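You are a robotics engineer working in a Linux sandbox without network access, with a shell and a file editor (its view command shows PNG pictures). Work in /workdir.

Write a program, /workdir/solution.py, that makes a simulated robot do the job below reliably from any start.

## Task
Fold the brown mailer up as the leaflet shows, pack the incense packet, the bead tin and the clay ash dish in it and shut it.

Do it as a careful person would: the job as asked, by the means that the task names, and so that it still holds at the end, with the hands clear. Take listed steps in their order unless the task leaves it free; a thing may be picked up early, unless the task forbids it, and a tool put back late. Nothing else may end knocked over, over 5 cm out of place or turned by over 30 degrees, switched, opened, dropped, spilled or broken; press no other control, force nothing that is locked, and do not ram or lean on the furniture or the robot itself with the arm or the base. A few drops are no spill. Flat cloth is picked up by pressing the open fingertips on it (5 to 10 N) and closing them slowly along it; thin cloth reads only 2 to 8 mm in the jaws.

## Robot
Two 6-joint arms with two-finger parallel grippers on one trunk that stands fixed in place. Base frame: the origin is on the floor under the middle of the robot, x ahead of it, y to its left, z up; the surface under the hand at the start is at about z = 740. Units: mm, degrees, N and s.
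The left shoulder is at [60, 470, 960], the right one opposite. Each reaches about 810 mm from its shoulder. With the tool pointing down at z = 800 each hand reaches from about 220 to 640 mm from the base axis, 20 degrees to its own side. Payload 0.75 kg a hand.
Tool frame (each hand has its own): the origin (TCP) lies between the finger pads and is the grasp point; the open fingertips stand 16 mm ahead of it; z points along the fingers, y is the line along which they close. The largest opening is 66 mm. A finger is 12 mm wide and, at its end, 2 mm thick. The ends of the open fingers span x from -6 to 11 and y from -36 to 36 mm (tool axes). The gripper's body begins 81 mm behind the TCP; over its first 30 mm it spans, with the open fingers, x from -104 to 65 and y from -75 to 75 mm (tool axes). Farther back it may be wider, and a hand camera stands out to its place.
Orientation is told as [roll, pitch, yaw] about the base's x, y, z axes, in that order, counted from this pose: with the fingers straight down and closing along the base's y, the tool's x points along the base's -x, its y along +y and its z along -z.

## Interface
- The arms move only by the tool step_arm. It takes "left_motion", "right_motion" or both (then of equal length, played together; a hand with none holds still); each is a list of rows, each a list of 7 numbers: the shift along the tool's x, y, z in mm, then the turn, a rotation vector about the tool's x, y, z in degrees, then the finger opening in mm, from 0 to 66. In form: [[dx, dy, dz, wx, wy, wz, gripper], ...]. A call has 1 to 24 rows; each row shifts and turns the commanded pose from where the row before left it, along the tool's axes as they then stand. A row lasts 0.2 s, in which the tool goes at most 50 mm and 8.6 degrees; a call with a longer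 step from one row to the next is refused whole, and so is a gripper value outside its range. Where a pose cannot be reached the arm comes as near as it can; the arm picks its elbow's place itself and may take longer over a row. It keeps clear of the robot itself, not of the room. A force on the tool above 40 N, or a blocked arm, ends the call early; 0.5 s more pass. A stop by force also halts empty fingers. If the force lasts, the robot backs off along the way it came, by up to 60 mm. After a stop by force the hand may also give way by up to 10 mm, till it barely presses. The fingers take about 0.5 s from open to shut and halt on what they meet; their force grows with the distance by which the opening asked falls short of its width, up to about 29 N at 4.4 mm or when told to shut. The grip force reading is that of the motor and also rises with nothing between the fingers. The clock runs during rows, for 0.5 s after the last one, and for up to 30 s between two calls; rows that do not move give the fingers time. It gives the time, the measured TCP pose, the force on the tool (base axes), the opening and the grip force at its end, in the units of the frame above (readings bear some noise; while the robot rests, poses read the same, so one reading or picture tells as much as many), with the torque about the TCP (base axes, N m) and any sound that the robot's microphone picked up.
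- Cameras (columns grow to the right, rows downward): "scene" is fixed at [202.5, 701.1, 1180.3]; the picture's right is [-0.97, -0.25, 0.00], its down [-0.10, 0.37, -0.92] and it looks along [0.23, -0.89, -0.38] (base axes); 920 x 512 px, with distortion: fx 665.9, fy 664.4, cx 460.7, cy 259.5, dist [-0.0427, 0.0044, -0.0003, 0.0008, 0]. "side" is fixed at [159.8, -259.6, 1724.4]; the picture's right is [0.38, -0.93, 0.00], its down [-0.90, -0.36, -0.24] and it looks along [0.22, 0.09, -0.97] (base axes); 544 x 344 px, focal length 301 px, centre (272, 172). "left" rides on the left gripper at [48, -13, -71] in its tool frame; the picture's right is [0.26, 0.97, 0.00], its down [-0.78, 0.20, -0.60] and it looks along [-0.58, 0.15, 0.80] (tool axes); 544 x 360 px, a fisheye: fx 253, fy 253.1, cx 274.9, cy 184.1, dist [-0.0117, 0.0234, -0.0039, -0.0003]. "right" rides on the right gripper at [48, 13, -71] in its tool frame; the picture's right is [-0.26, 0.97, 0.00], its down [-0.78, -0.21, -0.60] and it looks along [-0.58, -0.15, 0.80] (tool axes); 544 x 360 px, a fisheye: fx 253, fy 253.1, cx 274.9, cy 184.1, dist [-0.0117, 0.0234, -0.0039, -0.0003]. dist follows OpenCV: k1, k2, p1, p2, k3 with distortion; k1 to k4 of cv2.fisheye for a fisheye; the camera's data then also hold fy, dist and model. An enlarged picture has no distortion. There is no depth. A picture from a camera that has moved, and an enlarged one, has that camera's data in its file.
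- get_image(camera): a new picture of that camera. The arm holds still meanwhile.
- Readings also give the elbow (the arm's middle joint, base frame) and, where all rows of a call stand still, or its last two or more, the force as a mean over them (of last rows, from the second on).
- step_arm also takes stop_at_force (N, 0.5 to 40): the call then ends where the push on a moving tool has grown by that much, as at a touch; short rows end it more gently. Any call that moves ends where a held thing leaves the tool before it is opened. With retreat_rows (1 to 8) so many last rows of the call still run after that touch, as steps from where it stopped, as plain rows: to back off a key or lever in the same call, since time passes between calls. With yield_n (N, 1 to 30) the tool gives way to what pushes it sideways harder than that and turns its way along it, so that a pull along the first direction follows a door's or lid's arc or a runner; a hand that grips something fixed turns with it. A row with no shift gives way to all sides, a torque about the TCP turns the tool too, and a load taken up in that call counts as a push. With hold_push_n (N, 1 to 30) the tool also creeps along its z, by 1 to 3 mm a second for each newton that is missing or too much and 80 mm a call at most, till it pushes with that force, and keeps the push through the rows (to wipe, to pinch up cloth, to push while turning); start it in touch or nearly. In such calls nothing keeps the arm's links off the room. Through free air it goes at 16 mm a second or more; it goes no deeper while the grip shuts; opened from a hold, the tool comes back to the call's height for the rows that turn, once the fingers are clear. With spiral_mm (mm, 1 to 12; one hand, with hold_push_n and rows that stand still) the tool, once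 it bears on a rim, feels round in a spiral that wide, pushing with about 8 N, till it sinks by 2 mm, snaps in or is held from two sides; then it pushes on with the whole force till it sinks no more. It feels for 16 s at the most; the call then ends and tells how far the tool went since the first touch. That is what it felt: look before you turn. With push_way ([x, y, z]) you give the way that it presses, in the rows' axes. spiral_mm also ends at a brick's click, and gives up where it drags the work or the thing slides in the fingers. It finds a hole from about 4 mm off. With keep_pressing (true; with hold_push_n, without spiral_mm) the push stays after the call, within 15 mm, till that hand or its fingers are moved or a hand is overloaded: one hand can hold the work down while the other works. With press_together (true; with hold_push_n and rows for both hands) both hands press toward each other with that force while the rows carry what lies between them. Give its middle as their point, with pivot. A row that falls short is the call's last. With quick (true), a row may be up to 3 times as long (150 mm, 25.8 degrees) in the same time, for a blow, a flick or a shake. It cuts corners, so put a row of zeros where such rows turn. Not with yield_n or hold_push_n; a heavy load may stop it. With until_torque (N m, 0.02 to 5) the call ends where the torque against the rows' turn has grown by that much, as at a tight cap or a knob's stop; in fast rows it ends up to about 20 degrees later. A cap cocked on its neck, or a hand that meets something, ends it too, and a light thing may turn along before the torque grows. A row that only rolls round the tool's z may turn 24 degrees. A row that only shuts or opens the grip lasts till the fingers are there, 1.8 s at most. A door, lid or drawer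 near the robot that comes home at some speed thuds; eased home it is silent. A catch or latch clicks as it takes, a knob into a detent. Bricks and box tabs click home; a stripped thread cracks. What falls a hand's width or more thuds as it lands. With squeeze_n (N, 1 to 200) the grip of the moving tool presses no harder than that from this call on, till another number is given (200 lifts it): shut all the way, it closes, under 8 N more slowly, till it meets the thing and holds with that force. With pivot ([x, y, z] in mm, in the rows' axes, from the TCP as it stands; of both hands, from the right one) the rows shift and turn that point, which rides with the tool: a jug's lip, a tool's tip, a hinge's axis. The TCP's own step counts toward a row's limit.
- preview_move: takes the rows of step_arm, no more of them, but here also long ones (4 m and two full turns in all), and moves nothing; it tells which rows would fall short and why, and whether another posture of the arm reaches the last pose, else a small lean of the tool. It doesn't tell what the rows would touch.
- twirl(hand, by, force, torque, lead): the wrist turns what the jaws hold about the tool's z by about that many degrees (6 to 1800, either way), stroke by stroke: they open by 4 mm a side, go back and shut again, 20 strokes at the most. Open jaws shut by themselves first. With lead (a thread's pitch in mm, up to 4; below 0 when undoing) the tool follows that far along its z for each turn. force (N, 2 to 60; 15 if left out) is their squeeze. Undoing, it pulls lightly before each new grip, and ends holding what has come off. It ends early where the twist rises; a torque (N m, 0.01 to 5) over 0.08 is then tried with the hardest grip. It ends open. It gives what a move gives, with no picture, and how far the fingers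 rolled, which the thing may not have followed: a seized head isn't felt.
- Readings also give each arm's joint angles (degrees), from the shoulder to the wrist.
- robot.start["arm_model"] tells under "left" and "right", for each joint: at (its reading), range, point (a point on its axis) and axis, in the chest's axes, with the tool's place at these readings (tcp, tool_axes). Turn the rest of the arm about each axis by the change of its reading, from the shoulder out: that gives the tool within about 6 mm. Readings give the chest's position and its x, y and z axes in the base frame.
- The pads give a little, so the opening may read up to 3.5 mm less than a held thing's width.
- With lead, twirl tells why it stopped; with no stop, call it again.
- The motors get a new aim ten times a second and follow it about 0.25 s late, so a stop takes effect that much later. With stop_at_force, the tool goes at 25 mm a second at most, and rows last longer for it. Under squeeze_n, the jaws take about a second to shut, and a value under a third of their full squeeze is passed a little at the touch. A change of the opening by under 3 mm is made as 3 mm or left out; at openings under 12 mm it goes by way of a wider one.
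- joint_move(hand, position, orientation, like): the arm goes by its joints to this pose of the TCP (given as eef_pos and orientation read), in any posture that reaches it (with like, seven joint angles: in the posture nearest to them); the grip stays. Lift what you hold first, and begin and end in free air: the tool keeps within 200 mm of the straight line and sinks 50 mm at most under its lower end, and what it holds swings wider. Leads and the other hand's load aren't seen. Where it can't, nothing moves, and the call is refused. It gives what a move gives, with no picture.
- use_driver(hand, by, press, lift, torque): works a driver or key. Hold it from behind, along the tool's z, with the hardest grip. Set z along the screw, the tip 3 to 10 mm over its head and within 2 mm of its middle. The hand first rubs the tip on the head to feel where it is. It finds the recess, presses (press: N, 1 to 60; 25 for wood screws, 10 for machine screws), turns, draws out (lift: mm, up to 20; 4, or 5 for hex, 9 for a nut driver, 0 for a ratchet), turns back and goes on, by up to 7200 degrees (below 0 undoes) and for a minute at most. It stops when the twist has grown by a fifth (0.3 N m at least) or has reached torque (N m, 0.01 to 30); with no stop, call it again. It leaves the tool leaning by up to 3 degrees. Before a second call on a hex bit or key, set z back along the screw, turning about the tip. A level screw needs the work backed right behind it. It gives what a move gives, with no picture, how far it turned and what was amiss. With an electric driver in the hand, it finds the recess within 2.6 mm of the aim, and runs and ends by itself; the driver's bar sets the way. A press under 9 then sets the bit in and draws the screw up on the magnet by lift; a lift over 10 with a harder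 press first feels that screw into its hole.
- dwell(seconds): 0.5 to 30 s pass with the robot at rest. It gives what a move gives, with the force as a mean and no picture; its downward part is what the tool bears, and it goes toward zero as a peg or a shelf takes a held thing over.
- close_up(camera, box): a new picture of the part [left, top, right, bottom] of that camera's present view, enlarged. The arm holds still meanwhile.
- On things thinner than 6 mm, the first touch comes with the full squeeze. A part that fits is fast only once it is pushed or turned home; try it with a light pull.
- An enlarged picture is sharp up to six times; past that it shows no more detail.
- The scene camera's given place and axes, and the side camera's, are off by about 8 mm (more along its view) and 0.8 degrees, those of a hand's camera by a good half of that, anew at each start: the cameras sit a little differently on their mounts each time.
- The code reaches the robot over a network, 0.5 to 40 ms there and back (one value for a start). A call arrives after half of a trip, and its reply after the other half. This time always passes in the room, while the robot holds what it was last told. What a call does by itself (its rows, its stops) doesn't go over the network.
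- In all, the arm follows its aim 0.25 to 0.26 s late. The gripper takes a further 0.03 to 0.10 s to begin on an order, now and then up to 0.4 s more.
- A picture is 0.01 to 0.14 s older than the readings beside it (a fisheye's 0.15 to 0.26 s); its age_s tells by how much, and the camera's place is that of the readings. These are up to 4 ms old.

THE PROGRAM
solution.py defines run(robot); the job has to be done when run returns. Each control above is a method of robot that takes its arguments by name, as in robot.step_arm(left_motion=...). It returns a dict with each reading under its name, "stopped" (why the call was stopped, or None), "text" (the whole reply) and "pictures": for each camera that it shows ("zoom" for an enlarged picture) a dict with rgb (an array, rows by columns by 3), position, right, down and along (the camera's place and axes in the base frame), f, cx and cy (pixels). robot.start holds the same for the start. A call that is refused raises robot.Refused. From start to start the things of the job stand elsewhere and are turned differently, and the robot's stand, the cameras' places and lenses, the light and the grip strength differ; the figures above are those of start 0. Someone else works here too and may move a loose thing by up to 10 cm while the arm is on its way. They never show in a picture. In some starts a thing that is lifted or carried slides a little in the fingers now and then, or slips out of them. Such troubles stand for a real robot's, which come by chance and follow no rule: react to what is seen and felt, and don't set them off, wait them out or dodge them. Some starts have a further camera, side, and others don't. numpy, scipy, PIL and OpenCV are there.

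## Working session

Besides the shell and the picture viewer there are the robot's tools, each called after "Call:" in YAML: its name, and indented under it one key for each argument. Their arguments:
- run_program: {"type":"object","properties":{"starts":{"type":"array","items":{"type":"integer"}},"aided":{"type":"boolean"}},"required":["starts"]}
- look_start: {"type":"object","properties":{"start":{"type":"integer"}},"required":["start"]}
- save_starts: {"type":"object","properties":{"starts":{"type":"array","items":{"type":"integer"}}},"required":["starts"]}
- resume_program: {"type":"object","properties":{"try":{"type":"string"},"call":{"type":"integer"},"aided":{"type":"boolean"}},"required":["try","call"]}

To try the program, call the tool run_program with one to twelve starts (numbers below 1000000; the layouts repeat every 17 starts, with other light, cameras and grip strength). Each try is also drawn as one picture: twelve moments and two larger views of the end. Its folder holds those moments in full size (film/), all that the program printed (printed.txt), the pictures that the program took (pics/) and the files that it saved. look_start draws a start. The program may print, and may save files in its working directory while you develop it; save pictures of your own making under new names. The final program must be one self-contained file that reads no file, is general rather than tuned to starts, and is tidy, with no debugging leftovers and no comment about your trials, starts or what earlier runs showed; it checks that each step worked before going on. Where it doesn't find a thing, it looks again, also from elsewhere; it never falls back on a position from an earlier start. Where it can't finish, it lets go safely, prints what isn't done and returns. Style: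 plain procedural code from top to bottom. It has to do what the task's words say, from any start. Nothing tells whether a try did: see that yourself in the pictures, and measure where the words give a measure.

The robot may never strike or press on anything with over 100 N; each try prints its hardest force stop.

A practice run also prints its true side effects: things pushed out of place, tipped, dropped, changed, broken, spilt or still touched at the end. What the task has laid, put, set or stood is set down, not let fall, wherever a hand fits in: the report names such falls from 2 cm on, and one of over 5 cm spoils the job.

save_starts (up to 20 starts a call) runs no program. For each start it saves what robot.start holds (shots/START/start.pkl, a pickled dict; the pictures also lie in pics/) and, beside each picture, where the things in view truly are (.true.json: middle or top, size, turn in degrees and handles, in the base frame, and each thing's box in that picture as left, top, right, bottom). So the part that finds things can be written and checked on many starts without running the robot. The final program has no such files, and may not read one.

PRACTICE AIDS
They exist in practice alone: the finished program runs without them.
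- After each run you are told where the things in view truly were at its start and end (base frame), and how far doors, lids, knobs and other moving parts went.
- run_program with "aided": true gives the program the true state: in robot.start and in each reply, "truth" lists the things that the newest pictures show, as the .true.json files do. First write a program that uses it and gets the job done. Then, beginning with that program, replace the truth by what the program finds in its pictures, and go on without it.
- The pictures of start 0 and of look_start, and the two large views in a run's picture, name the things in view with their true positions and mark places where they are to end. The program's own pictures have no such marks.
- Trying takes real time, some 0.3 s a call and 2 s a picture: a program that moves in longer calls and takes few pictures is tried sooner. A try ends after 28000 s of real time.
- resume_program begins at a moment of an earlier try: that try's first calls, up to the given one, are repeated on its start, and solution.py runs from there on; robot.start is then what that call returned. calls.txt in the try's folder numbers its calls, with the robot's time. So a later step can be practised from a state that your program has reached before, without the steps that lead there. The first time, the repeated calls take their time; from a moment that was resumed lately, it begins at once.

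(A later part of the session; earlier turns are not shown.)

View /workdir/runs/002_start0/film.png

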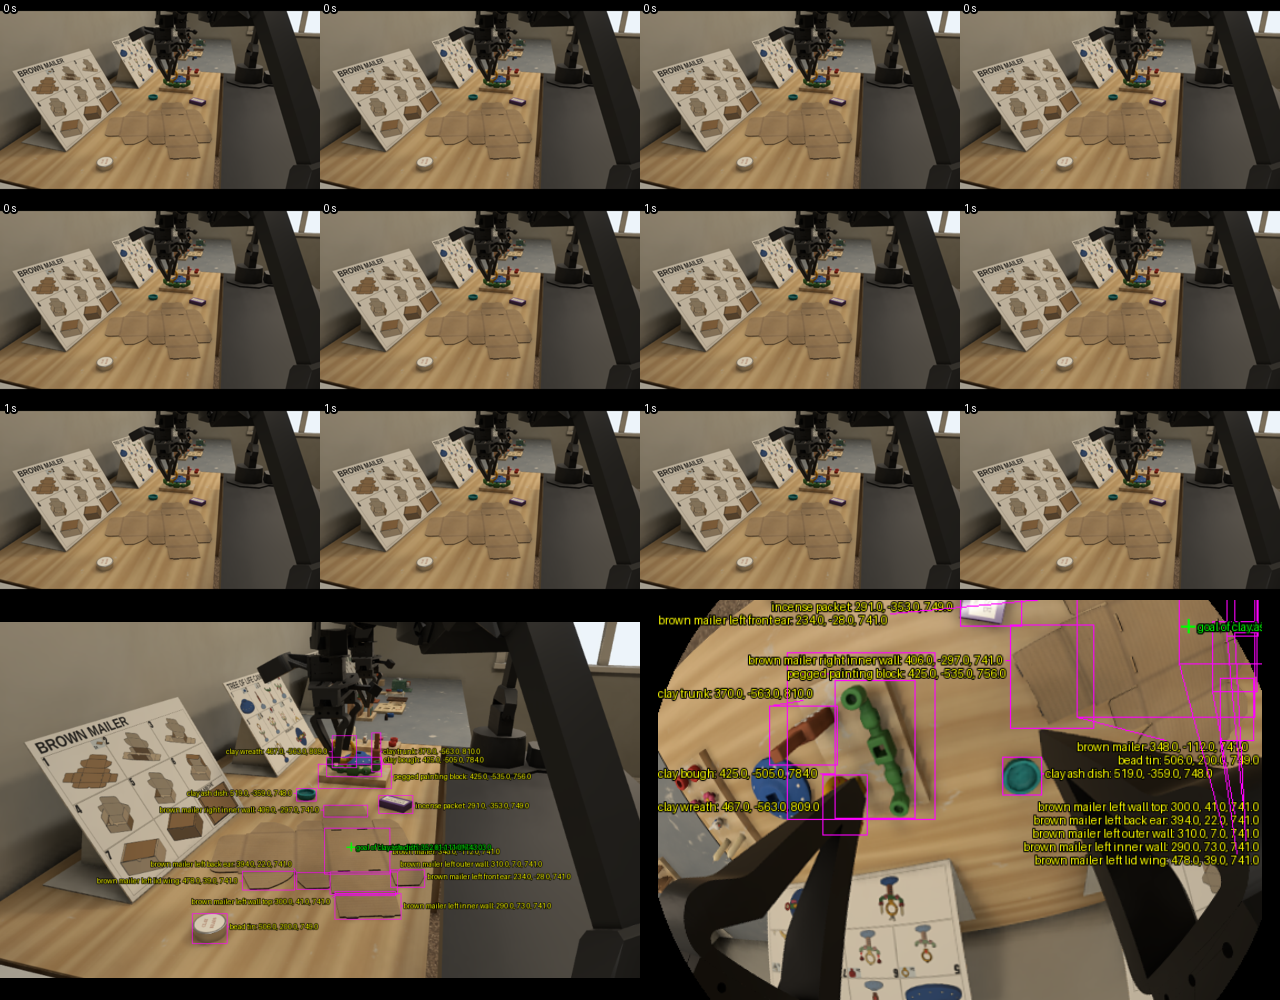

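```bash
cd /workdir; cat > lib.py <<'E'
import numpy as np, cv2, json, pickle, time
from scipy.spatial.transform import Rotation as Ro
np.set_printoptions(precision=1,suppress=True,linewidth=200)
R0=np.diag([-1.,1,-1])
def rpy2R(o): return Ro.from_euler('xyz',o,degrees=True).as_matrix()@R0
def R2rpy(R): return Ro.from_matrix(R@R0.T).as_euler('xyz',degrees=True)
def sv(n,r,c='zoom'):
    p=r['pictures'][c]
    cv2.imwrite(n+'.png',p['rgb'][:,:,::-1])
def meas(r,h): return np.array(r[h+'_eef_pos']),rpy2R(r[h+'_orientation'])
def rows_to(p,R,p2,R2,g,n=None,v=40,w=8):
    rv=Ro.from_matrix(R.T@R2).as_rotvec(degrees=True)
    if n is None: n=max(1,int(np.ceil(max(np.linalg.norm(p2-p)/v,np.linalg.norm(rv)/w))))
    out=[];Rk=R
    for k in range(n):
        out.append([*map(float,Rk.T@(p2-p)/n),*map(float,rv/n),g]); Rk=Rk@Ro.from_rotvec(rv/n,degrees=True).as_matrix()
    return out
E
cat > solution.py <<'E'
import sys; sys.path.insert(0,'/workdir')
from lib import *
def run(robot):
    r=robot.start
    C={h:meas(r,h) for h in('left','right')}
    def go(h,p,o,g,**k):
        p=np.array(p,float);R=rpy2R(o)
        t=time.time()
        r=getattr(robot,'step_arm')(**{h+'_motion':rows_to(*C[h],p,R,g,**k)}); C[h]=(p,R)
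        print(h,p,o,'->',np.array(r[h+'_eef_pos'])-p,np.array(r[h+'_orientation'])-o,r[h+'_wrist_force'],r[h+'_opening'],r['time'],r['stopped'],round(time.time()-t,2))
        return r
    go('right',[300,-420,1050],[0,0,0],66)
    for i in range(3):
        go('left',[330,150,850],[0,0,0],66)
    go('left',[400,150,850],[0,0,0],66)
    go('left',[330,150,850],[0,0,0],66)
    go('left',[330,220,850],[0,0,0],66)
    go('left',[330,150,850],[0,0,0],66)
    go('left',[330,150,800],[0,0,0],66)
    go('left',[330,150,850],[0,0,0],66)
    for i in range(1,7): go('left',[330+2*i,150,850],[0,0,0],66)
    for i in range(1,7): go('left',[342,150+2*i,850],[0,0,0],66)
    for i in range(1,7): go('left',[342,162,850-2*i],[0,0,0],66)
    go('left',[330,150,800],[0,0,0],66)
    t=time.time()
    sv('g0',robot.get_image(camera='scene'),'scene');print(time.time()-t)
    sv('g1',robot.close_up(camera='scene',box=[300,130,680,420]))
    sv('h1',robot.get_image(camera='left'),'left')
    go('left',[330,150,800],[0,0,-75],66)
    sv('g2',robot.close_up(camera='scene',box=[300,130,680,420]))
    go('left',[330,150,800],[0,0,-75],0,n=5)
    sv('g3',robot.close_up(camera='scene',box=[300,130,680,420]))
    sv('h2',robot.get_image(camera='left'),'left')
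    sv('h3',robot.close_up(camera='left',box=[200,90,350,200]))
    go('left',[330,150,800],[0,0,105],0)
    sv('g4',robot.close_up(camera='scene',box=[300,130,680,420]))
    print([t['name'] for t in r['truth']])
E
```

```text
(no output)
```

Call:
run_program:
  starts: [0]
  aided: true

```text
start 0: the program ran to its end; ended at 32 s after 40 calls; force stops 0; side effects: none; picture: runs/003_start0/film.png
truly, at the start (base frame, mm): brown mailer middle [348.0, -112.0, 741.0], turned -73.0 degrees; incense packet middle [291.0, -353.0, 749.0], turned -23.0 degrees; brown mailer inside top [352.0, -111.0, 743.0], turned -73.0 degrees; bead tin middle [506.0, 200.0, 749.0], turned -76.0 degrees; clay ash dish middle [519.0, -359.0, 748.0], turned -7.0 degrees; clay bough middle [425.0, -505.0, 784.0], turned 0.0 degrees; clay trunk middle [370.0, -563.0, 810.0], turned -90.0 degrees; clay wreath middle [467.0, -563.0, 809.0], turned 0.0 degrees; brown mailer left wall top middle [300.0, 41.0, 741.0], turned to 0.0 degrees (shut 90.0, open 0.0); brown mailer left back ear middle [394.0, 22.0, 741.0], turned to 0.0 degrees (shut 90.0, open 0.0); brown mailer left outer wall middle [310.0, 7.0, 741.0], turned to -0.0 degrees (shut 90.0, open 0.0); brown mailer left inner wall middle [290.0, 73.0, 741.0], turned to 0.0 degrees (shut 90.0, open 0.0); pegged painting block middle [425.0, -535.0, 756.0], turned -90.0 degrees; brown mailer right inner wall middle [406.0, -297.0, 741.0], turned to 0.0 degrees (shut 90.0, open 0.0); brown mailer left lid wing middle [478.0, 39.0, 741.0], turned to 0.0 degrees (shut 90.0, open 0.0); brown mailer left front ear middle [234.0, -28.0, 741.0], turned to -0.0 degrees (shut 90.0, open 0.0)
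truly, at the end (base frame, mm): brown mailer middle [348.0, -112.0, 741.0], turned -73.0 degrees; incense packet middle [291.0, -353.0, 749.0], turned -23.0 degrees; brown mailer inside top [352.0, -111.0, 743.0], turned -73.0 degrees; bead tin middle [506.0, 200.0, 749.0], turned -76.0 degrees; clay ash dish middle [519.0, -359.0, 748.0], turned -7.0 degrees; brown mailer left inner wall middle [290.0, 73.0, 741.0], turned to 0.0 degrees (shut 90.0, open 0.0); brown mailer left wall top middle [300.0, 41.0, 741.0], turned to 0.0 degrees (shut 90.0, open 0.0); brown mailer left outer wall middle [310.0, 7.0, 741.0], turned to -0.0 degrees (shut 90.0, open 0.0); brown mailer left back ear middle [394.0, 22.0, 741.0], turned to 0.0 degrees (shut 90.0, open 0.0); brown mailer left lid wing middle [478.0, 39.0, 741.0], turned to 0.0 degrees (shut 90.0, open 0.0); brown mailer left front ear middle [234.0, -28.0, 741.0], turned to -0.0 degrees (shut 90.0, open 0.0); brown mailer back wall middle [430.0, -86.0, 741.0], turned to -0.0 degrees (shut 90.0, open 0.0); brown mailer lid middle [509.0, -61.0, 741.0], turned to -0.0 degrees (shut 90.0, open 0.0); brown mailer front wall middle [266.0, -137.0, 741.0], turned to 0.0 degrees (shut 90.0, open 0.0); clay trunk middle [370.0, -563.0, 810.0], turned -90.0 degrees; clay bough middle [425.0, -505.0, 784.0], turned 0.0 degrees
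truly, parts that move: brown mailer left wall top turns from 90 (shut) to 0 (open) degrees: 0 at the start, 0 to 0 on the way, 0 at the end; brown mailer left back ear turns from 90 (shut) to 0 (open) degrees: 0 at the start, 0 to 0 on the way, 0 at the end; brown mailer left outer wall turns from 90 (shut) to 0 (open) degrees: -0 at the start, -0 to -0 on the way, -0 at the end; brown mailer left inner wall turns from 90 (shut) to 0 (open) degrees: 0 at the start, 0 to 0 on the way, 0 at the end; brown mailer right inner wall turns from 90 (shut) to 0 (open) degrees: 0 at the start, 0 to 0 on the way, 0 at the end; brown mailer left lid wing turns from 90 (shut) to 0 (open) degrees: 0 at the start, 0 to 0 on the way, 0 at the end; brown mailer left front ear turns from 90 (shut) to 0 (open) degrees: -0 at the start, -0 to -0 on the way, -0 at the end; brown mailer back wall turns from 90 (shut) to 0 (open) degrees: -0 at the start, -0 to -0 on the way, -0 at the end
] [0, 0, 0] -> [-4.6 -0.4 -4.1] [0.1 0.4 0. ] [-0.2, 1.5, -0.6] 66.0 11.6 None 1.29
left [338. 150. 850.] [0, 0, 0] -> [-5.1  0.1 -3.4] [0.  0.3 0. ] [-1.3, 0.7, -1.7] 66.0 12.3 None 0.57
left [340. 150. 850.] [0, 0, 0] -> [-4.7 -0.8 -1.1] [-0.1  0.2  0. ] [-1.7, 0.8, 0.3] 66.0 13.0 None 0.75
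left [342. 150. 850.] [0, 0, 0] -> [-3.4 -0.2  0.6] [-0.2  0.1  0. ] [-1.8, 1.6, -1.0] 66.0 13.7 None 0.68
left [342. 152. 850.] [0, 0, 0] -> [-1.9 -1.   0.7] [-0.3  0.1  0. ] [-0.7, 0.2, -0.5] 66.0 14.4 None 0.64
left [342. 154. 850.] [0, 0, 0] -> [-1.5 -2.7  0.2] [-0.4  0.   0. ] [1.3, -2.2, 0.1] 66.0 15.1 None 0.71
left [342. 156. 850.] [0, 0, 0] -> [-1.4 -3.5 -0.8] [-0.3  0.   0. ] [2.1, -2.5, -0.7] 66.0 15.8 None 0.6
left [342. 158. 850.] [0, 0, 0] -> [-1.7 -3.1 -2.2] [-0.1  0.2  0. ] [1.3, -2.6, -1.5] 66.0 16.5 None 0.63
left [342. 160. 850.] [0, 0, 0] -> [-1.  -3.  -3.3] [-0.1  0.2  0. ] [1.9, -3.1, -1.0] 66.0 17.2 None 1.44
left [342. 162. 850.] [0, 0, 0] -> [-1.7 -3.1 -4.5] [ 0.   0.3 -0.1] [2.3, -2.3, -0.5] 66.0 17.9 None 0.87
left [342. 162. 848.] [0, 0, 0] -> [-0.9 -2.6 -2.5] [-0.2  0.2 -0.1] [1.2, -2.0, -1.3] 66.0 18.6 None 0.75
left [342. 162. 846.] [0, 0, 0] -> [-1.1 -2.4 -1.5] [-0.2  0.1 -0.1] [1.5, -3.3, 0.1] 66.0 19.3 None 0.78
left [342. 162. 844.] [0, 0, 0] -> [-0.8 -2.6  0.2] [-0.4  0.  -0.1] [0.7, -0.6, -0.1] 66.0 20.0 None 0.77
left [342. 162. 842.] [0, 0, 0] -> [ 0.  -3.2  2.2] [-0.6 -0.2  0. ] [0.0, -0.8, 0.5] 66.0 20.7 None 0.81
left [342. 162. 840.] [0, 0, 0] -> [ 0.7 -3.8  4. ] [-0.8 -0.4  0. ] [0.9, -1.6, 2.2] 66.0 21.4 None 0.77
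left [342. 162. 838.] [0, 0, 0] -> [ 0.8 -4.   5.4] [-0.9 -0.5 -0.1] [-0.2, 0.1, 1.0] 66.0 22.1 None 0.78
left [330. 150. 800.] [0, 0, 0] -> [ 2.3 -2.6  7.3] [-1.  -0.6 -0.1] [-0.1, -0.5, 1.1] 66.0 23.0 None 1.91
1.4191291332244873
left [330. 150. 800.] [0, 0, -75] -> [ 1.5 -1.   3.1] [ 0.1 -0.5  0.3] [-0.2, 0.2, 0.8] 66.0 25.6 None 2.87
left [330. 150. 800.] [0, 0, -75] -> [ 1.7 -1.5  2.9] [ 0.2 -0.7  0.2] [0.3, -1.3, 0.4] 0.0 27.5 None 1.58
left [330. 150. 800.] [0, 0, 105] -> [ 0.8 -1.3  2.7] [-0.4  0.4 29.9] [-0.5, 1.0, 0.7] 0.0 32.1 None 3.88
['brown mailer', 'incense packet', 'brown mailer inside', 'bead tin', 'clay ash dish', 'clay bough', 'clay trunk', 'clay wreath', 'brown mailer left wall top', 'brown mailer left back ear', 'brown mailer left outer wall', 'brown mailer left inner wall', 'pegged painting block', 'brown mailer right inner wall', 'brown mailer left lid wing', 'brown mailer left front ear']
```

```bash
cd /workdir/runs/003_start0; head -14 printed.txt; python3 -c "
import cv2,numpy as np
g=lambda n: np.clip((cv2.imread(n+'.png')/255.)**0.55*255,0,255).astype(np.uint8)
cv2.imwrite('/workdir/a.png',np.vstack([np.hstack([g('g1'),g('g2')]),np.hstack([g('g3'),g('g4')])]))
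cv2.imwrite('/workdir/b.png',np.hstack([g('h1'),g('h2'),g('h3')]))
"; cat pics/*zoom.json | tail -3
```

```text
right [ 300. -420. 1050.] [0, 0, 0] -> [ 2.9 -1.2  0.3] [ 0.  -0.2 -0.1] [1.6, -0.6, 1.4] 66.0 1.1 None 1.39
left [330. 150. 850.] [0, 0, 0] -> [ 0.  -2.3 -3.9] [ 0.5  0.3 -0.3] [1.9, -3.1, -1.5] 66.0 2.6 None 1.71
left [330. 150. 850.] [0, 0, 0] -> [-0.1 -2.2 -3.8] [ 0.4  0.2 -0.3] [2.3, -3.2, -1.3] 66.0 3.3 None 0.81
left [330. 150. 850.] [0, 0, 0] -> [-0.1 -2.1 -3.8] [ 0.4  0.2 -0.3] [2.1, -3.0, -1.4] 66.0 4.0 None 0.84
left [400. 150. 850.] [0, 0, 0] -> [-1.5  1.6  0.8] [-0.4 -0.1  0.2] [-1.9, 1.3, 0.3] 66.0 5.0 None 0.96
left [330. 150. 850.] [0, 0, 0] -> [ 2.5  0.  -3.4] [-0.1  0.3 -0.2] [2.0, -2.7, -2.2] 66.0 5.8 None 1.03
left [330. 220. 850.] [0, 0, 0] -> [ 1.2 -1.4 -2.4] [-0.2  0.2  0.1] [1.9, -2.1, -0.7] 66.0 6.8 None 1.86
left [330. 150. 850.] [0, 0, 0] -> [-1.5  1.3  2.3] [-0.6 -0.1 -0.2] [-0.7, 2.6, 1.0] 66.0 7.7 None 1.05
left [330. 150. 800.] [0, 0, 0] -> [ 3.2 -3.4  7. ] [-1.  -0.6  0. ] [0.3, -0.3, 0.8] 66.0 8.6 None 0.98
left [330. 150. 850.] [0, 0, 0] -> [-2.2  1.7 -8.1] [0.4 0.6 0. ] [1.1, -0.2, -1.2] 66.0 9.5 None 1.0
left [332. 150. 850.] [0, 0, 0] -> [-4.   1.4 -7.2] [0.4 0.7 0. ] [0.9, -0.7, -1.8] 66.0 10.2 None 0.8
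left [334. 150. 850.] [0, 0, 0] -> [-5.3  0.8 -6.3] [0.3 0.6 0. ] [-0.8, 0.5, -1.5] 66.0 10.9 None 0.74
left [336. 150. 850.] [0, 0, 0] -> [-4.6 -0.4 -4.1] [0.1 0.4 0. ] [-0.2, 1.5, -0.6] 66.0 11.6 None 1.29
left [338. 150. 850.] [0, 0, 0] -> [-5.1  0.1 -3.4] [0.  0.3 0. ] [-1.3, 0.7, -1.7] 66.0 12.3 None 0.57
{"position": [202.5, 701.1, 1180.3], "right": [-0.9681, -0.2506, 0.0], "down": [-0.096, 0.3707, -0.9238], "along": [0.2315, -0.8943, -0.3829], "f": 1163.7, "cx": 408.3, "cy": 227.9, "age_s": 0.04}{"position": [202.5, 701.1, 1180.3], "right": [-0.9681, -0.2506, 0.0], "down": [-0.096, 0.3707, -0.9238], "along": [0.2315, -0.8943, -0.3829], "f": 1163.7, "cx": 408.3, "cy": 227.9, "age_s": 0.036}{"position": [202.5, 701.1, 1180.3], "right": [-0.9681, -0.2506, 0.0], "down": [-0.096, 0.3707, -0.9238], "along": [0.2315, -0.8943, -0.3829], "f": 1163.7, "cx": 408.3, "cy": 227.9, "age_s": 0.035}{"position": [306.0, 192.4, 873.0], "right": [0.8664, 0.4994, -0.0006], "down": [0.3971, -0.6881, 0.6073], "along": [0.3029, -0.5264, -0.7945], "f": 845.6, "cx": 271.4, "cy": 414.9, "age_s": 0.224}{"position": [202.5, 701.1, 1180.3], "right": [-0.9681, -0.2506, 0.0], "down": [-0.096, 0.3707, -0.9238], "along": [0.2315, -0.8943, -0.3829], "f": 1163.7, "cx": 408.3, "cy": 227.9, "age_s": 0.02}Traceback (most recent call last):
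  File "<string>", line 5, in <module>
    cv2.imwrite('/workdir/b.png',np.hstack([g('h1'),g('h2'),g('h3')]))
                                 ~~~~~~~~~^^^^^^^^^^^^^^^^^^^^^^^^^^^
    return _nx.concatenate(arrs, 1, dtype=dtype, casting=casting)
           ~~~~~~~~~~~~~~~^^^^^^^^^^^^^^^^^^^^^^^^^^^^^^^^^^^^^^^
ValueError: all the input array dimensions except for the concatenation axis must match exactly, but along dimension 0, the array at index 0 has size 360 and the array at index 2 has size 544
```

View /workdir/a.png

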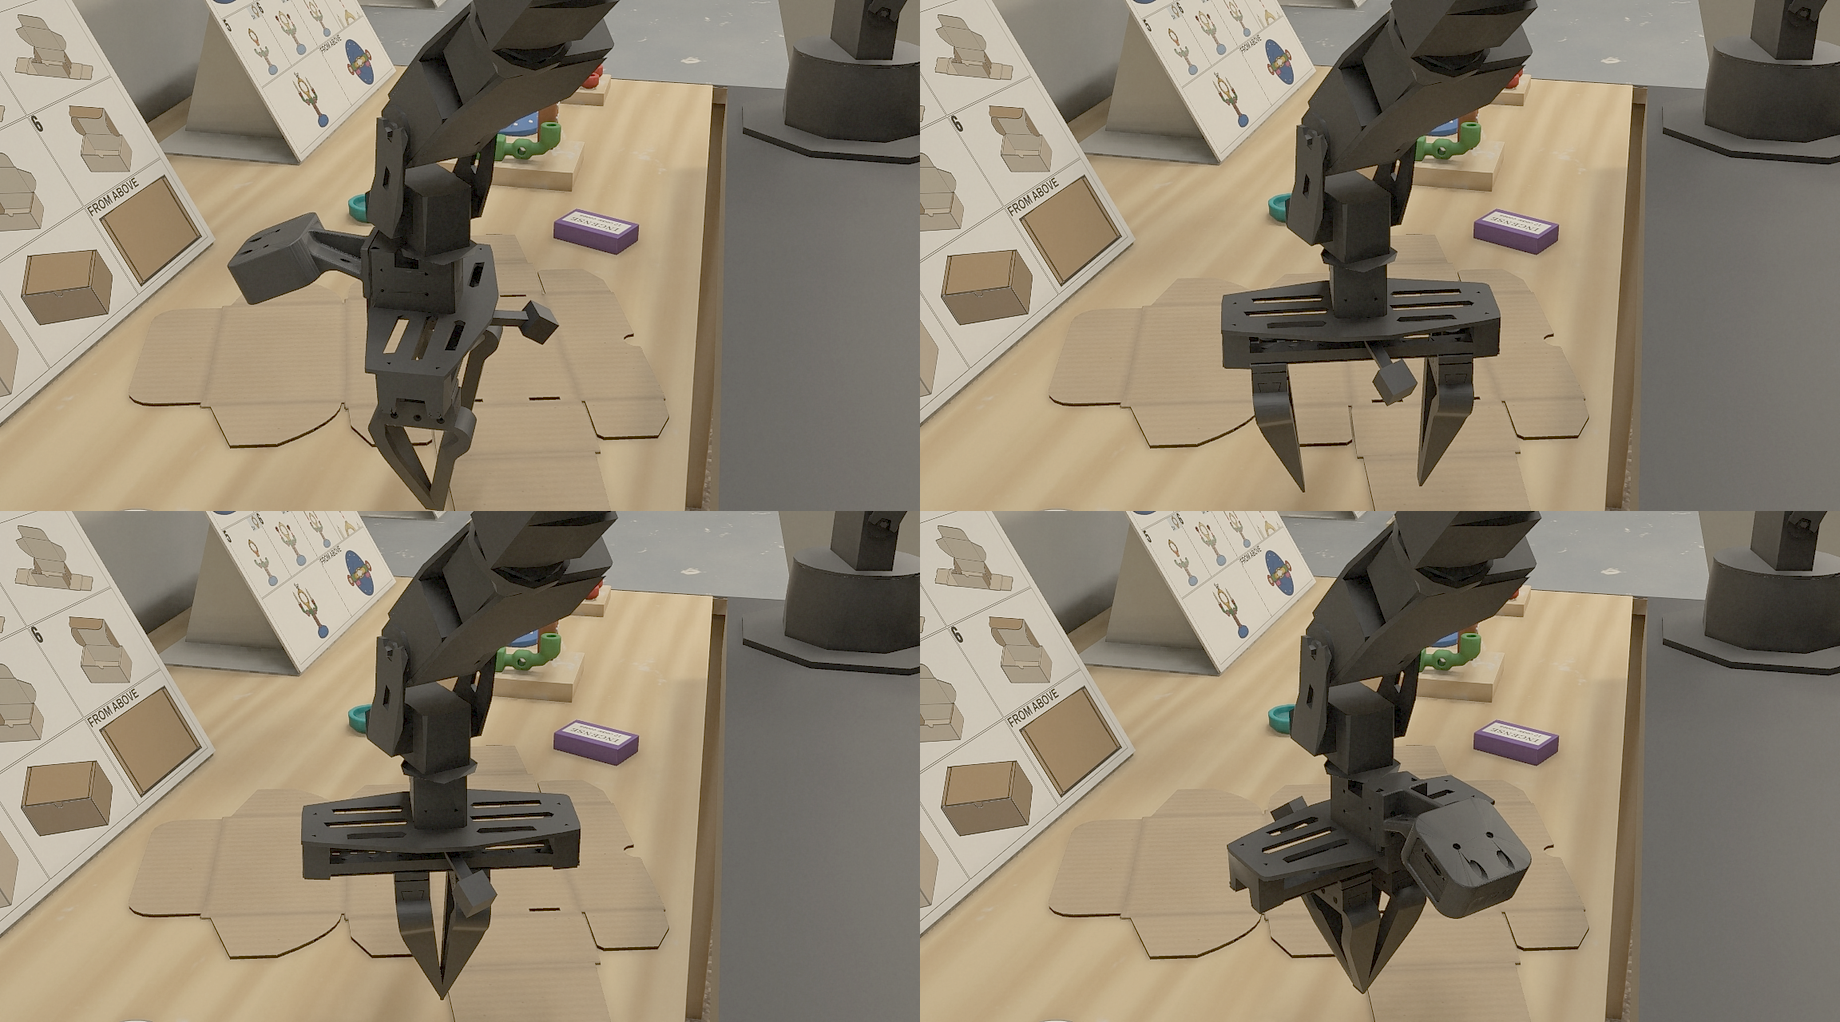

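View /workdir/b.png

```text
The path /workdir/b.png does not exist. Please provide a valid path.
```

```bash
cd /workdir; cat > mont.py <<'E'
#!/usr/bin/env python3
"""mont.py out cols height gamma files... : tile pictures"""
import sys,cv2,numpy as np,os
def mont(out,cols,H,gam,ims,names=None):
    T=[]
    for k,im in enumerate(ims):
        if isinstance(im,str):
            n=os.path.basename(im)[:-4]; im=cv2.imread(im)
        else: n=names[k] if names else ''
        im=np.clip((im/255.)**gam*255,0,255).astype(np.uint8)
        im=cv2.resize(im,(int(im.shape[1]*H/im.shape[0]),H),interpolation=cv2.INTER_AREA if H<im.shape[0] else cv2.INTER_CUBIC)
        cv2.putText(im,n,(4,14),0,.5,(0,255,255),1); T.append(im)
    rows=[np.hstack(T[i:i+cols]) for i in range(0,len(T),cols)]
    W=max(r.shape[1] for r in rows)
    cv2.imwrite(out,np.vstack([np.pad(r,((0,0),(0,W-r.shape[1]),(0,0))) for r in rows]))
if __name__=='__main__': mont(sys.argv[1],int(sys.argv[2]),int(sys.argv[3]),float(sys.argv[4]),sys.argv[5:])
E
python3 mont.py b.png 3 400 0.7 runs/003_start0/h?.png
```

```text
(no output)
```

View /workdir/b.png

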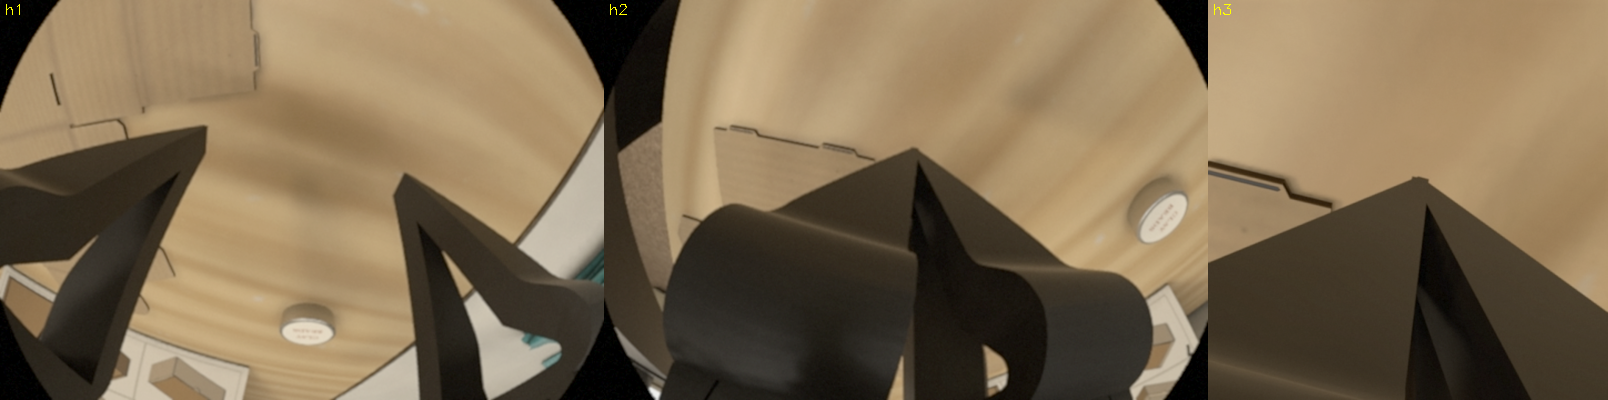

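```bash
cd /workdir; cat >> lib.py <<'E'
def proj(pic,P):
    P=np.atleast_2d(np.asarray(P,float))-pic['position']
    x,y,z=P@pic['right'],P@pic['down'],P@pic['along']
    m=pic.get('model')
    if m=='fisheye':
        k=pic['dist'];r=np.hypot(x,y)+1e-9;t=np.arctan2(r,z);t2=t*t
        s=t*(1+t2*(k[0]+t2*(k[1]+t2*(k[2]+t2*k[3]))))/r;u,v=x*s,y*s
    else:
        u,v=x/z,y/z
        if m=='radial':
            k=pic['dist'];r2=u*u+v*v;s=1+r2*(k[0]+r2*(k[1]+r2*k[4]))
            u,v=u*s+2*k[2]*u*v+k[3]*(r2+2*u*u),v*s+k[2]*(r2+2*v*v)+2*k[3]*u*v
    return np.c_[pic['f']*u+pic['cx'],pic.get('fy',pic['f'])*v+pic['cy']]
def zoom(robot,cam,P,rad,name=None):
    pic=robot.start['pictures'][cam]
    c=proj(pic,P)[0]; s=pic['f']*rad/((np.array(P)-pic['position'])@pic['along'])
    H,W=pic['rgb'].shape[:2]
    box=[max(0,c[0]-s*W/H),max(0,c[1]-s),min(W,c[0]+s*W/H),min(H,c[1]+s)]
    r=robot.close_up(camera=cam,box=[int(b) for b in box])
    if name: sv(name,r); pickle.dump(r,open(name+'.pkl','wb'))
    return r
E
cat > solution.py <<'E'
import sys; sys.path.insert(0,'/workdir')
from lib import *
def run(robot):
    r=robot.start
    C={h:meas(r,h) for h in('left','right')}
    def go(h,p,R,g,**k):
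        p=np.array(p,float)
        r=getattr(robot,'step_arm')(**{h+'_motion':rows_to(*C[h],p,R,g,**k)}); C[h]=(p,R)
        return r
    go('right',[250,-560,1050],rpy2R([0,0,0]),66)
    go('left',[300,400,1000],rpy2R([0,0,0]),66)
    a=np.radians(-73);M=np.array([[np.cos(a),-np.sin(a),0],[np.sin(a),np.cos(a),0],[0,0,1]]);c=np.array([348,-112,742.])
    zoom(robot,'side',c+M@[0,80,0],220,'s_all')
    for i,q in enumerate([[-150,0,0],[150,0,0],[0,-70,0],[-70,130,0],[70,130,0],[0,230,0],[-90,-70,0]]): zoom(robot,'side',c+M@q,90,'s%d'%i)
    cam=r['pictures']['scene']['position']
    P=np.array([330,100,1000.]);d=P-cam;d/=np.linalg.norm(d)
    z=np.array([0,0,-1.]);z-=d*(z@d);z/=np.linalg.norm(z)
    y=-d;x=np.cross(y,z)
    R=np.c_[x,y,z];T=P+z*40
    go('left',T,R,0,n=16); zoom(robot,'scene',P,75,'f0'); zoom(robot,'scene',P-z*50,135,'f0w')
    x=-d;y=np.cross(z,x);R=np.c_[x,y,z]
    go('left',T,R,0); zoom(robot,'scene',P,75,'f1'); zoom(robot,'scene',P-z*50,135,'f1w')
    go('left',T,R,66,n=4); zoom(robot,'scene',P,75,'f2')
E
```

```text
(no output)
```

Call:
run_program:
  starts: [0]
  aided: true

```text
start 0: the program ran to its end; ended at 13 s after 18 calls; force stops 0; side effects: none; picture: runs/004_start0/film.png
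truly, at the start (base frame, mm): brown mailer middle [348.0, -112.0, 741.0], turned -73.0 degrees; incense packet middle [291.0, -353.0, 749.0], turned -23.0 degrees; brown mailer inside top [352.0, -111.0, 743.0], turned -73.0 degrees; bead tin middle [506.0, 200.0, 749.0], turned -76.0 degrees; clay ash dish middle [519.0, -359.0, 748.0], turned -7.0 degrees; clay bough middle [425.0, -505.0, 784.0], turned 0.0 degrees; clay trunk middle [370.0, -563.0, 810.0], turned -90.0 degrees; clay wreath middle [467.0, -563.0, 809.0], turned 0.0 degrees; brown mailer left wall top middle [300.0, 41.0, 741.0], turned to 0.0 degrees (shut 90.0, open 0.0); brown mailer left back ear middle [394.0, 22.0, 741.0], turned to 0.0 degrees (shut 90.0, open 0.0); brown mailer left outer wall middle [310.0, 7.0, 741.0], turned to -0.0 degrees (shut 90.0, open 0.0); brown mailer left inner wall middle [290.0, 73.0, 741.0], turned to 0.0 degrees (shut 90.0, open 0.0); pegged painting block middle [425.0, -535.0, 756.0], turned -90.0 degrees; brown mailer right inner wall middle [406.0, -297.0, 741.0], turned to 0.0 degrees (shut 90.0, open 0.0); brown mailer left lid wing middle [478.0, 39.0, 741.0], turned to 0.0 degrees (shut 90.0, open 0.0); brown mailer left front ear middle [234.0, -28.0, 741.0], turned to -0.0 degrees (shut 90.0, open 0.0)
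truly, at the end (base frame, mm): brown mailer middle [348.0, -112.0, 741.0], turned -73.0 degrees; incense packet middle [291.0, -353.0, 749.0], turned -23.0 degrees; brown mailer inside top [352.0, -111.0, 743.0], turned -73.0 degrees; bead tin middle [506.0, 200.0, 749.0], turned -76.0 degrees; clay ash dish middle [519.0, -359.0, 748.0], turned -7.0 degrees; brown mailer left inner wall middle [290.0, 73.0, 741.0], turned to 0.0 degrees (shut 90.0, open 0.0); brown mailer left wall top middle [300.0, 41.0, 741.0], turned to 0.0 degrees (shut 90.0, open 0.0); brown mailer left outer wall middle [310.0, 7.0, 741.0], turned to -0.0 degrees (shut 90.0, open 0.0); brown mailer left back ear middle [394.0, 22.0, 741.0], turned to 0.0 degrees (shut 90.0, open 0.0); clay trunk middle [370.0, -563.0, 810.0], turned -90.0 degrees; brown mailer left front ear middle [234.0, -28.0, 741.0], turned to -0.0 degrees (shut 90.0, open 0.0); brown mailer left lid wing middle [478.0, 39.0, 741.0], turned to 0.0 degrees (shut 90.0, open 0.0); brown mailer back wall middle [430.0, -86.0, 741.0], turned to -0.0 degrees (shut 90.0, open 0.0); clay bough middle [425.0, -505.0, 784.0], turned 0.0 degrees; clay wreath middle [467.0, -563.0, 809.0], turned 0.0 degrees; brown mailer lid middle [509.0, -61.0, 741.0], turned to -0.0 degrees (shut 90.0, open 0.0)
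truly, parts that move: brown mailer left wall top turns from 90 (shut) to 0 (open) degrees: 0 at the start, 0 to 0 on the way, 0 at the end; brown mailer left back ear turns from 90 (shut) to 0 (open) degrees: 0 at the start, 0 to 0 on the way, 0 at the end; brown mailer left outer wall turns from 90 (shut) to 0 (open) degrees: -0 at the start, -0 to -0 on the way, -0 at the end; brown mailer left inner wall turns from 90 (shut) to 0 (open) degrees: 0 at the start, 0 to 0 on the way, 0 at the end; brown mailer right inner wall turns from 90 (shut) to 0 (open) degrees: 0 at the start, 0 to 0 on the way, 0 at the end; brown mailer left lid wing turns from 90 (shut) to 0 (open) degrees: 0 at the start, 0 to 0 on the way, 0 at the end; brown mailer left front ear turns from 90 (shut) to 0 (open) degrees: -0 at the start, -0 to -0 on the way, -0 at the end; brown mailer back wall turns from 90 (shut) to 0 (open) degrees: -0 at the start, -0 to -0 on the way, -0 at the end
```

```bash
cd /workdir; cat > t1.py <<'E'
from lib import *
from mont import mont
d='runs/004_start0/'
out=[]
for n in ['f0','f1','f0w','f1w']:
    r=pickle.load(open(d+n+'.pkl','rb'));pic=r['pictures']['zoom']
    im=np.clip((pic['rgb'][:,:,::-1]/255.)**.45*255,0,255).astype(np.uint8).copy()
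    p,R=meas(r,'left')
    ax=0 if n[1]=='0' else 1
    # rectify into the tool plane
    S=4 if len(n)==2 else 2.2
    u,v=np.meshgrid((np.arange(700)-350)/S,(np.arange(560)-520)/S+16)
    P=p+u[...,None]*R[:,ax]+v[...,None]*R[:,2]
    q=proj(pic,P.reshape(-1,3)).reshape(560,700,2).astype(np.float32)
    o=cv2.remap(im,q[...,0],q[...,1],cv2.INTER_CUBIC)
    for k in range(-300,300,20):
        x=int(350+k*S);y=int(520+(k-16)*S)
        cv2.line(o,(x,0),(x,560),(0,200,0) if k else (0,0,255),1);cv2.putText(o,str(k),(x,555),0,.35,(255,0,0))
        cv2.line(o,(0,y),(700,y),(0,200,0) if k else (0,0,255),1);cv2.putText(o,str(k),(0,y),0,.35,(255,0,0))
    out.append(o)
mont('a.png',2,560,1,out)
# blank
a=np.radians(-73);M=np.array([[np.cos(a),-np.sin(a),0],[np.sin(a),np.cos(a),0],[0,0,1]]);c=np.array([348,-112,743.])
S=3.2
u,v=np.meshgrid(np.arange(-245,245,1/S),np.arange(295,-130,-1/S))
P=c+u[...,None]*M[:,0]+v[...,None]*M[:,1]
acc=0;W=0
for n in ['s_all']+['s%d'%i for i in range(7)]:
    pic=pickle.load(open(d+n+'.pkl','rb'))['pictures']['zoom']
    q=proj(pic,P.reshape(-1,3)).reshape(*u.shape,2).astype(np.float32)
    o=cv2.remap(pic['rgb'][:,:,::-1],q[...,0],q[...,1],cv2.INTER_CUBIC).astype(float)
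    w=cv2.remap(np.pad(np.ones((pic['rgb'].shape[0]-8,pic['rgb'].shape[1]-8),np.float32),4),q[...,0],q[...,1],cv2.INTER_LINEAR)[...,None]*(1e-3 if n=='s_all' else 1)
    acc=acc+o*w;W=W+w
o=np.clip(acc/(W+1e-9)*1.5,0,255).astype(np.uint8)
cv2.imwrite('blank_raw.png',o)
for k in range(-240,300,20):
    cv2.putText(o,str(k),(int((k+245)*S),12),0,.4,(255,0,0));cv2.putText(o,str(k),(0,int((295-k)*S)),0,.4,(255,0,0))
    for j in range(-240,300,20): cv2.circle(o,(int((k+245)*S),int((295-j)*S)),1,(255,0,0),-1)
cv2.imwrite('b.png',o)
E
python3 t1.py
```

```text
Traceback (most recent call last):
  File "/workdir/t1.py", line 8, in <module>
    p,R=meas(r,'left')
        ~~~~^^^^^^^^^^
  File "/workdir/lib.py", line 10, in meas
    def meas(r,h): return np.array(r[h+'_eef_pos']),rpy2R(r[h+'_orientation'])
                                   ~^^^^^^^^^^^^^^
KeyError: 'left_eef_pos'
```

View /workdir/a.png

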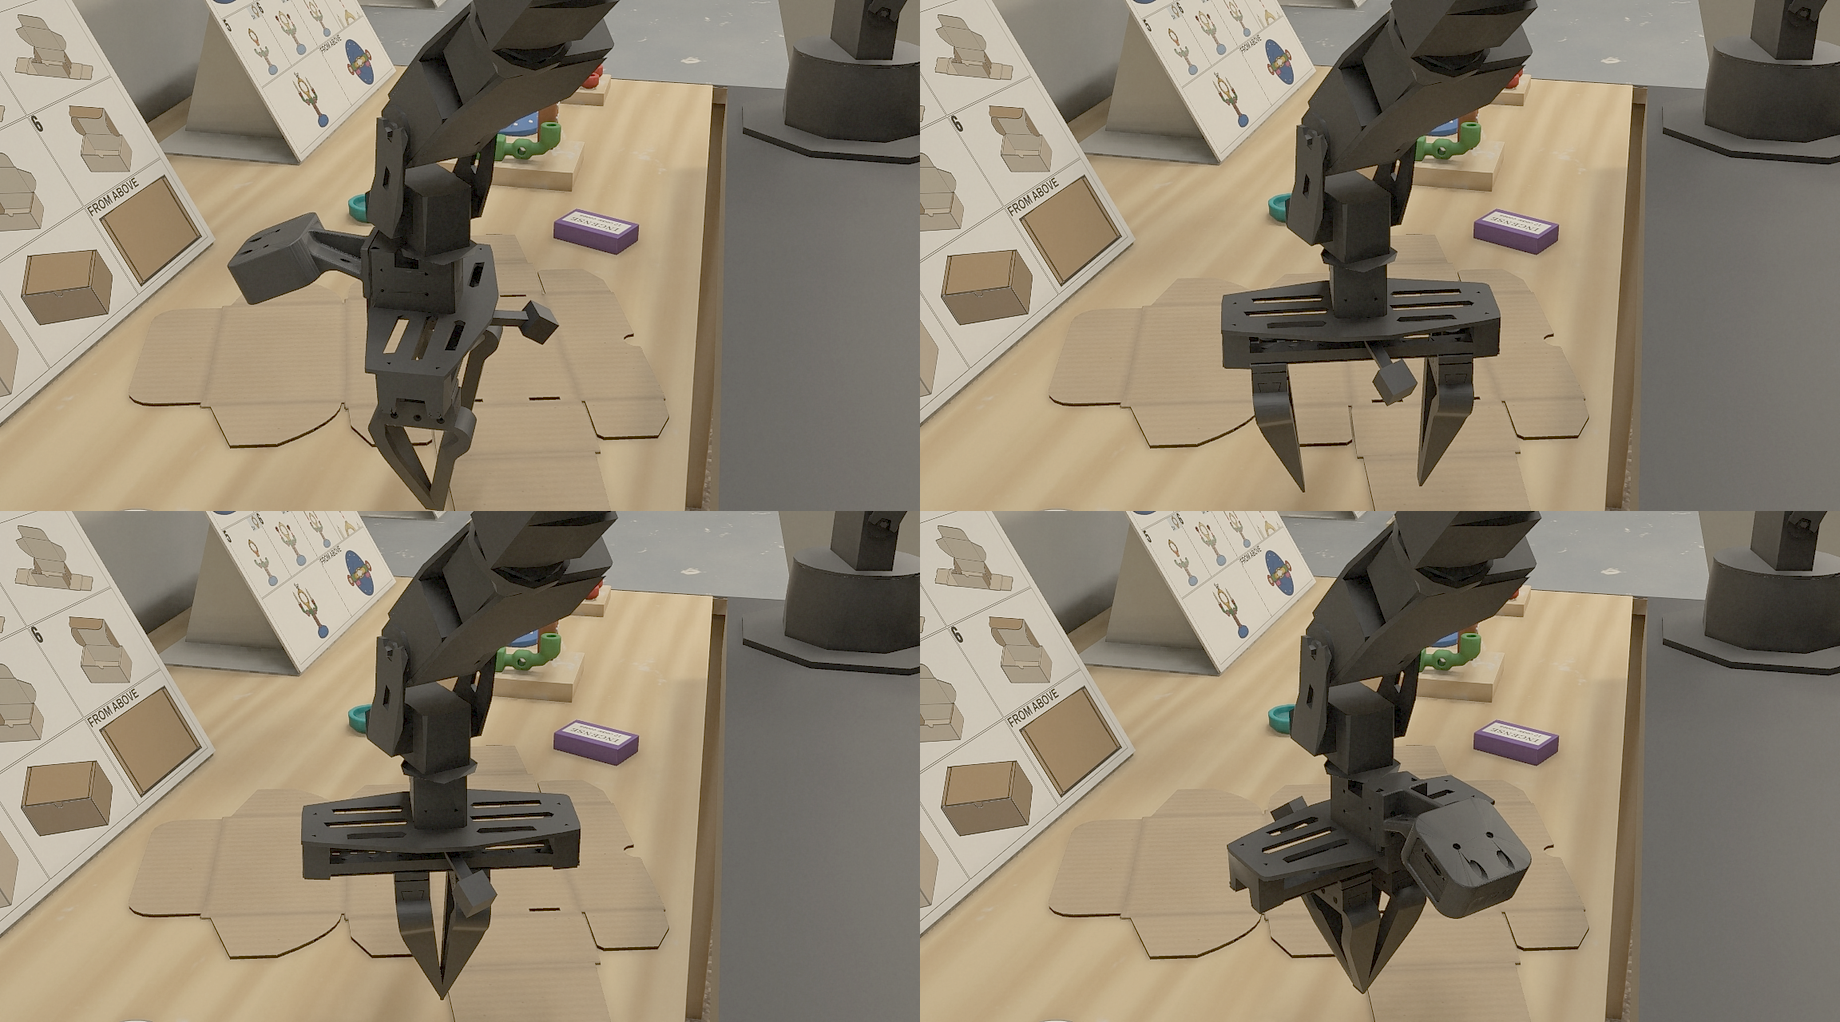

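View /workdir/b.png

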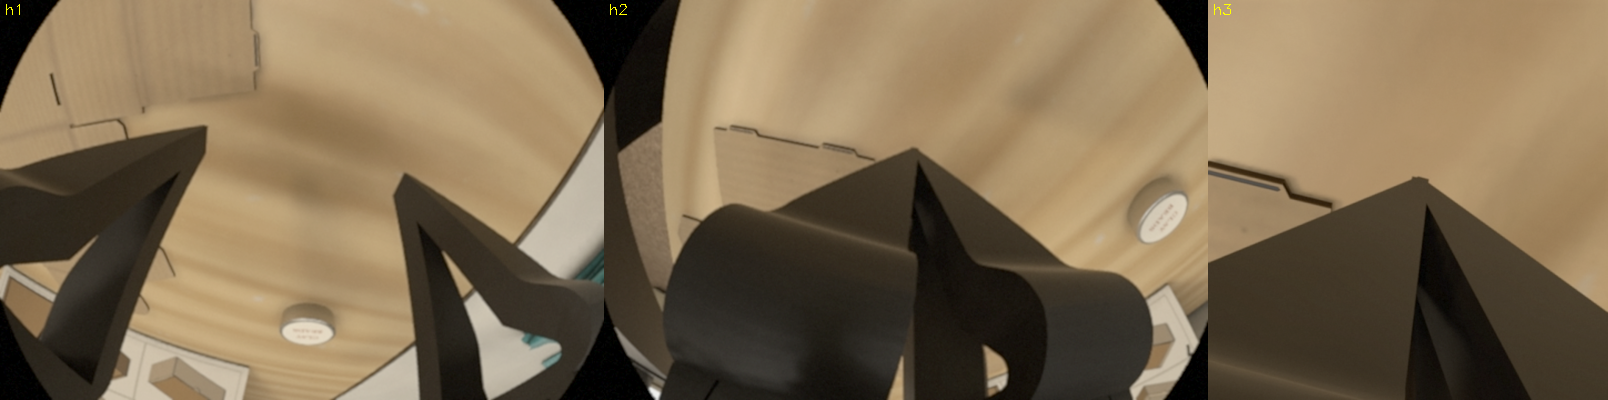

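```bash
cd /workdir; python3 - <<'E'
s=open('t1.py').read()
s=s.replace("    p,R=meas(r,'left')\n","""    P0=np.array([330,100,1000.]);dd=P0-pic['position'];dd/=np.linalg.norm(dd)
    z=np.array([0,0,-1.]);z-=dd*(z@dd);z/=np.linalg.norm(z);p=P0+z*40
    R=np.c_[np.cross(-dd,z),-dd,z] if n[1]=='0' else np.c_[-dd,np.cross(z,-dd),z]
""")
open('t1.py','w').write(s)
E
python3 t1.py && echo ok
```

```text
ok
```

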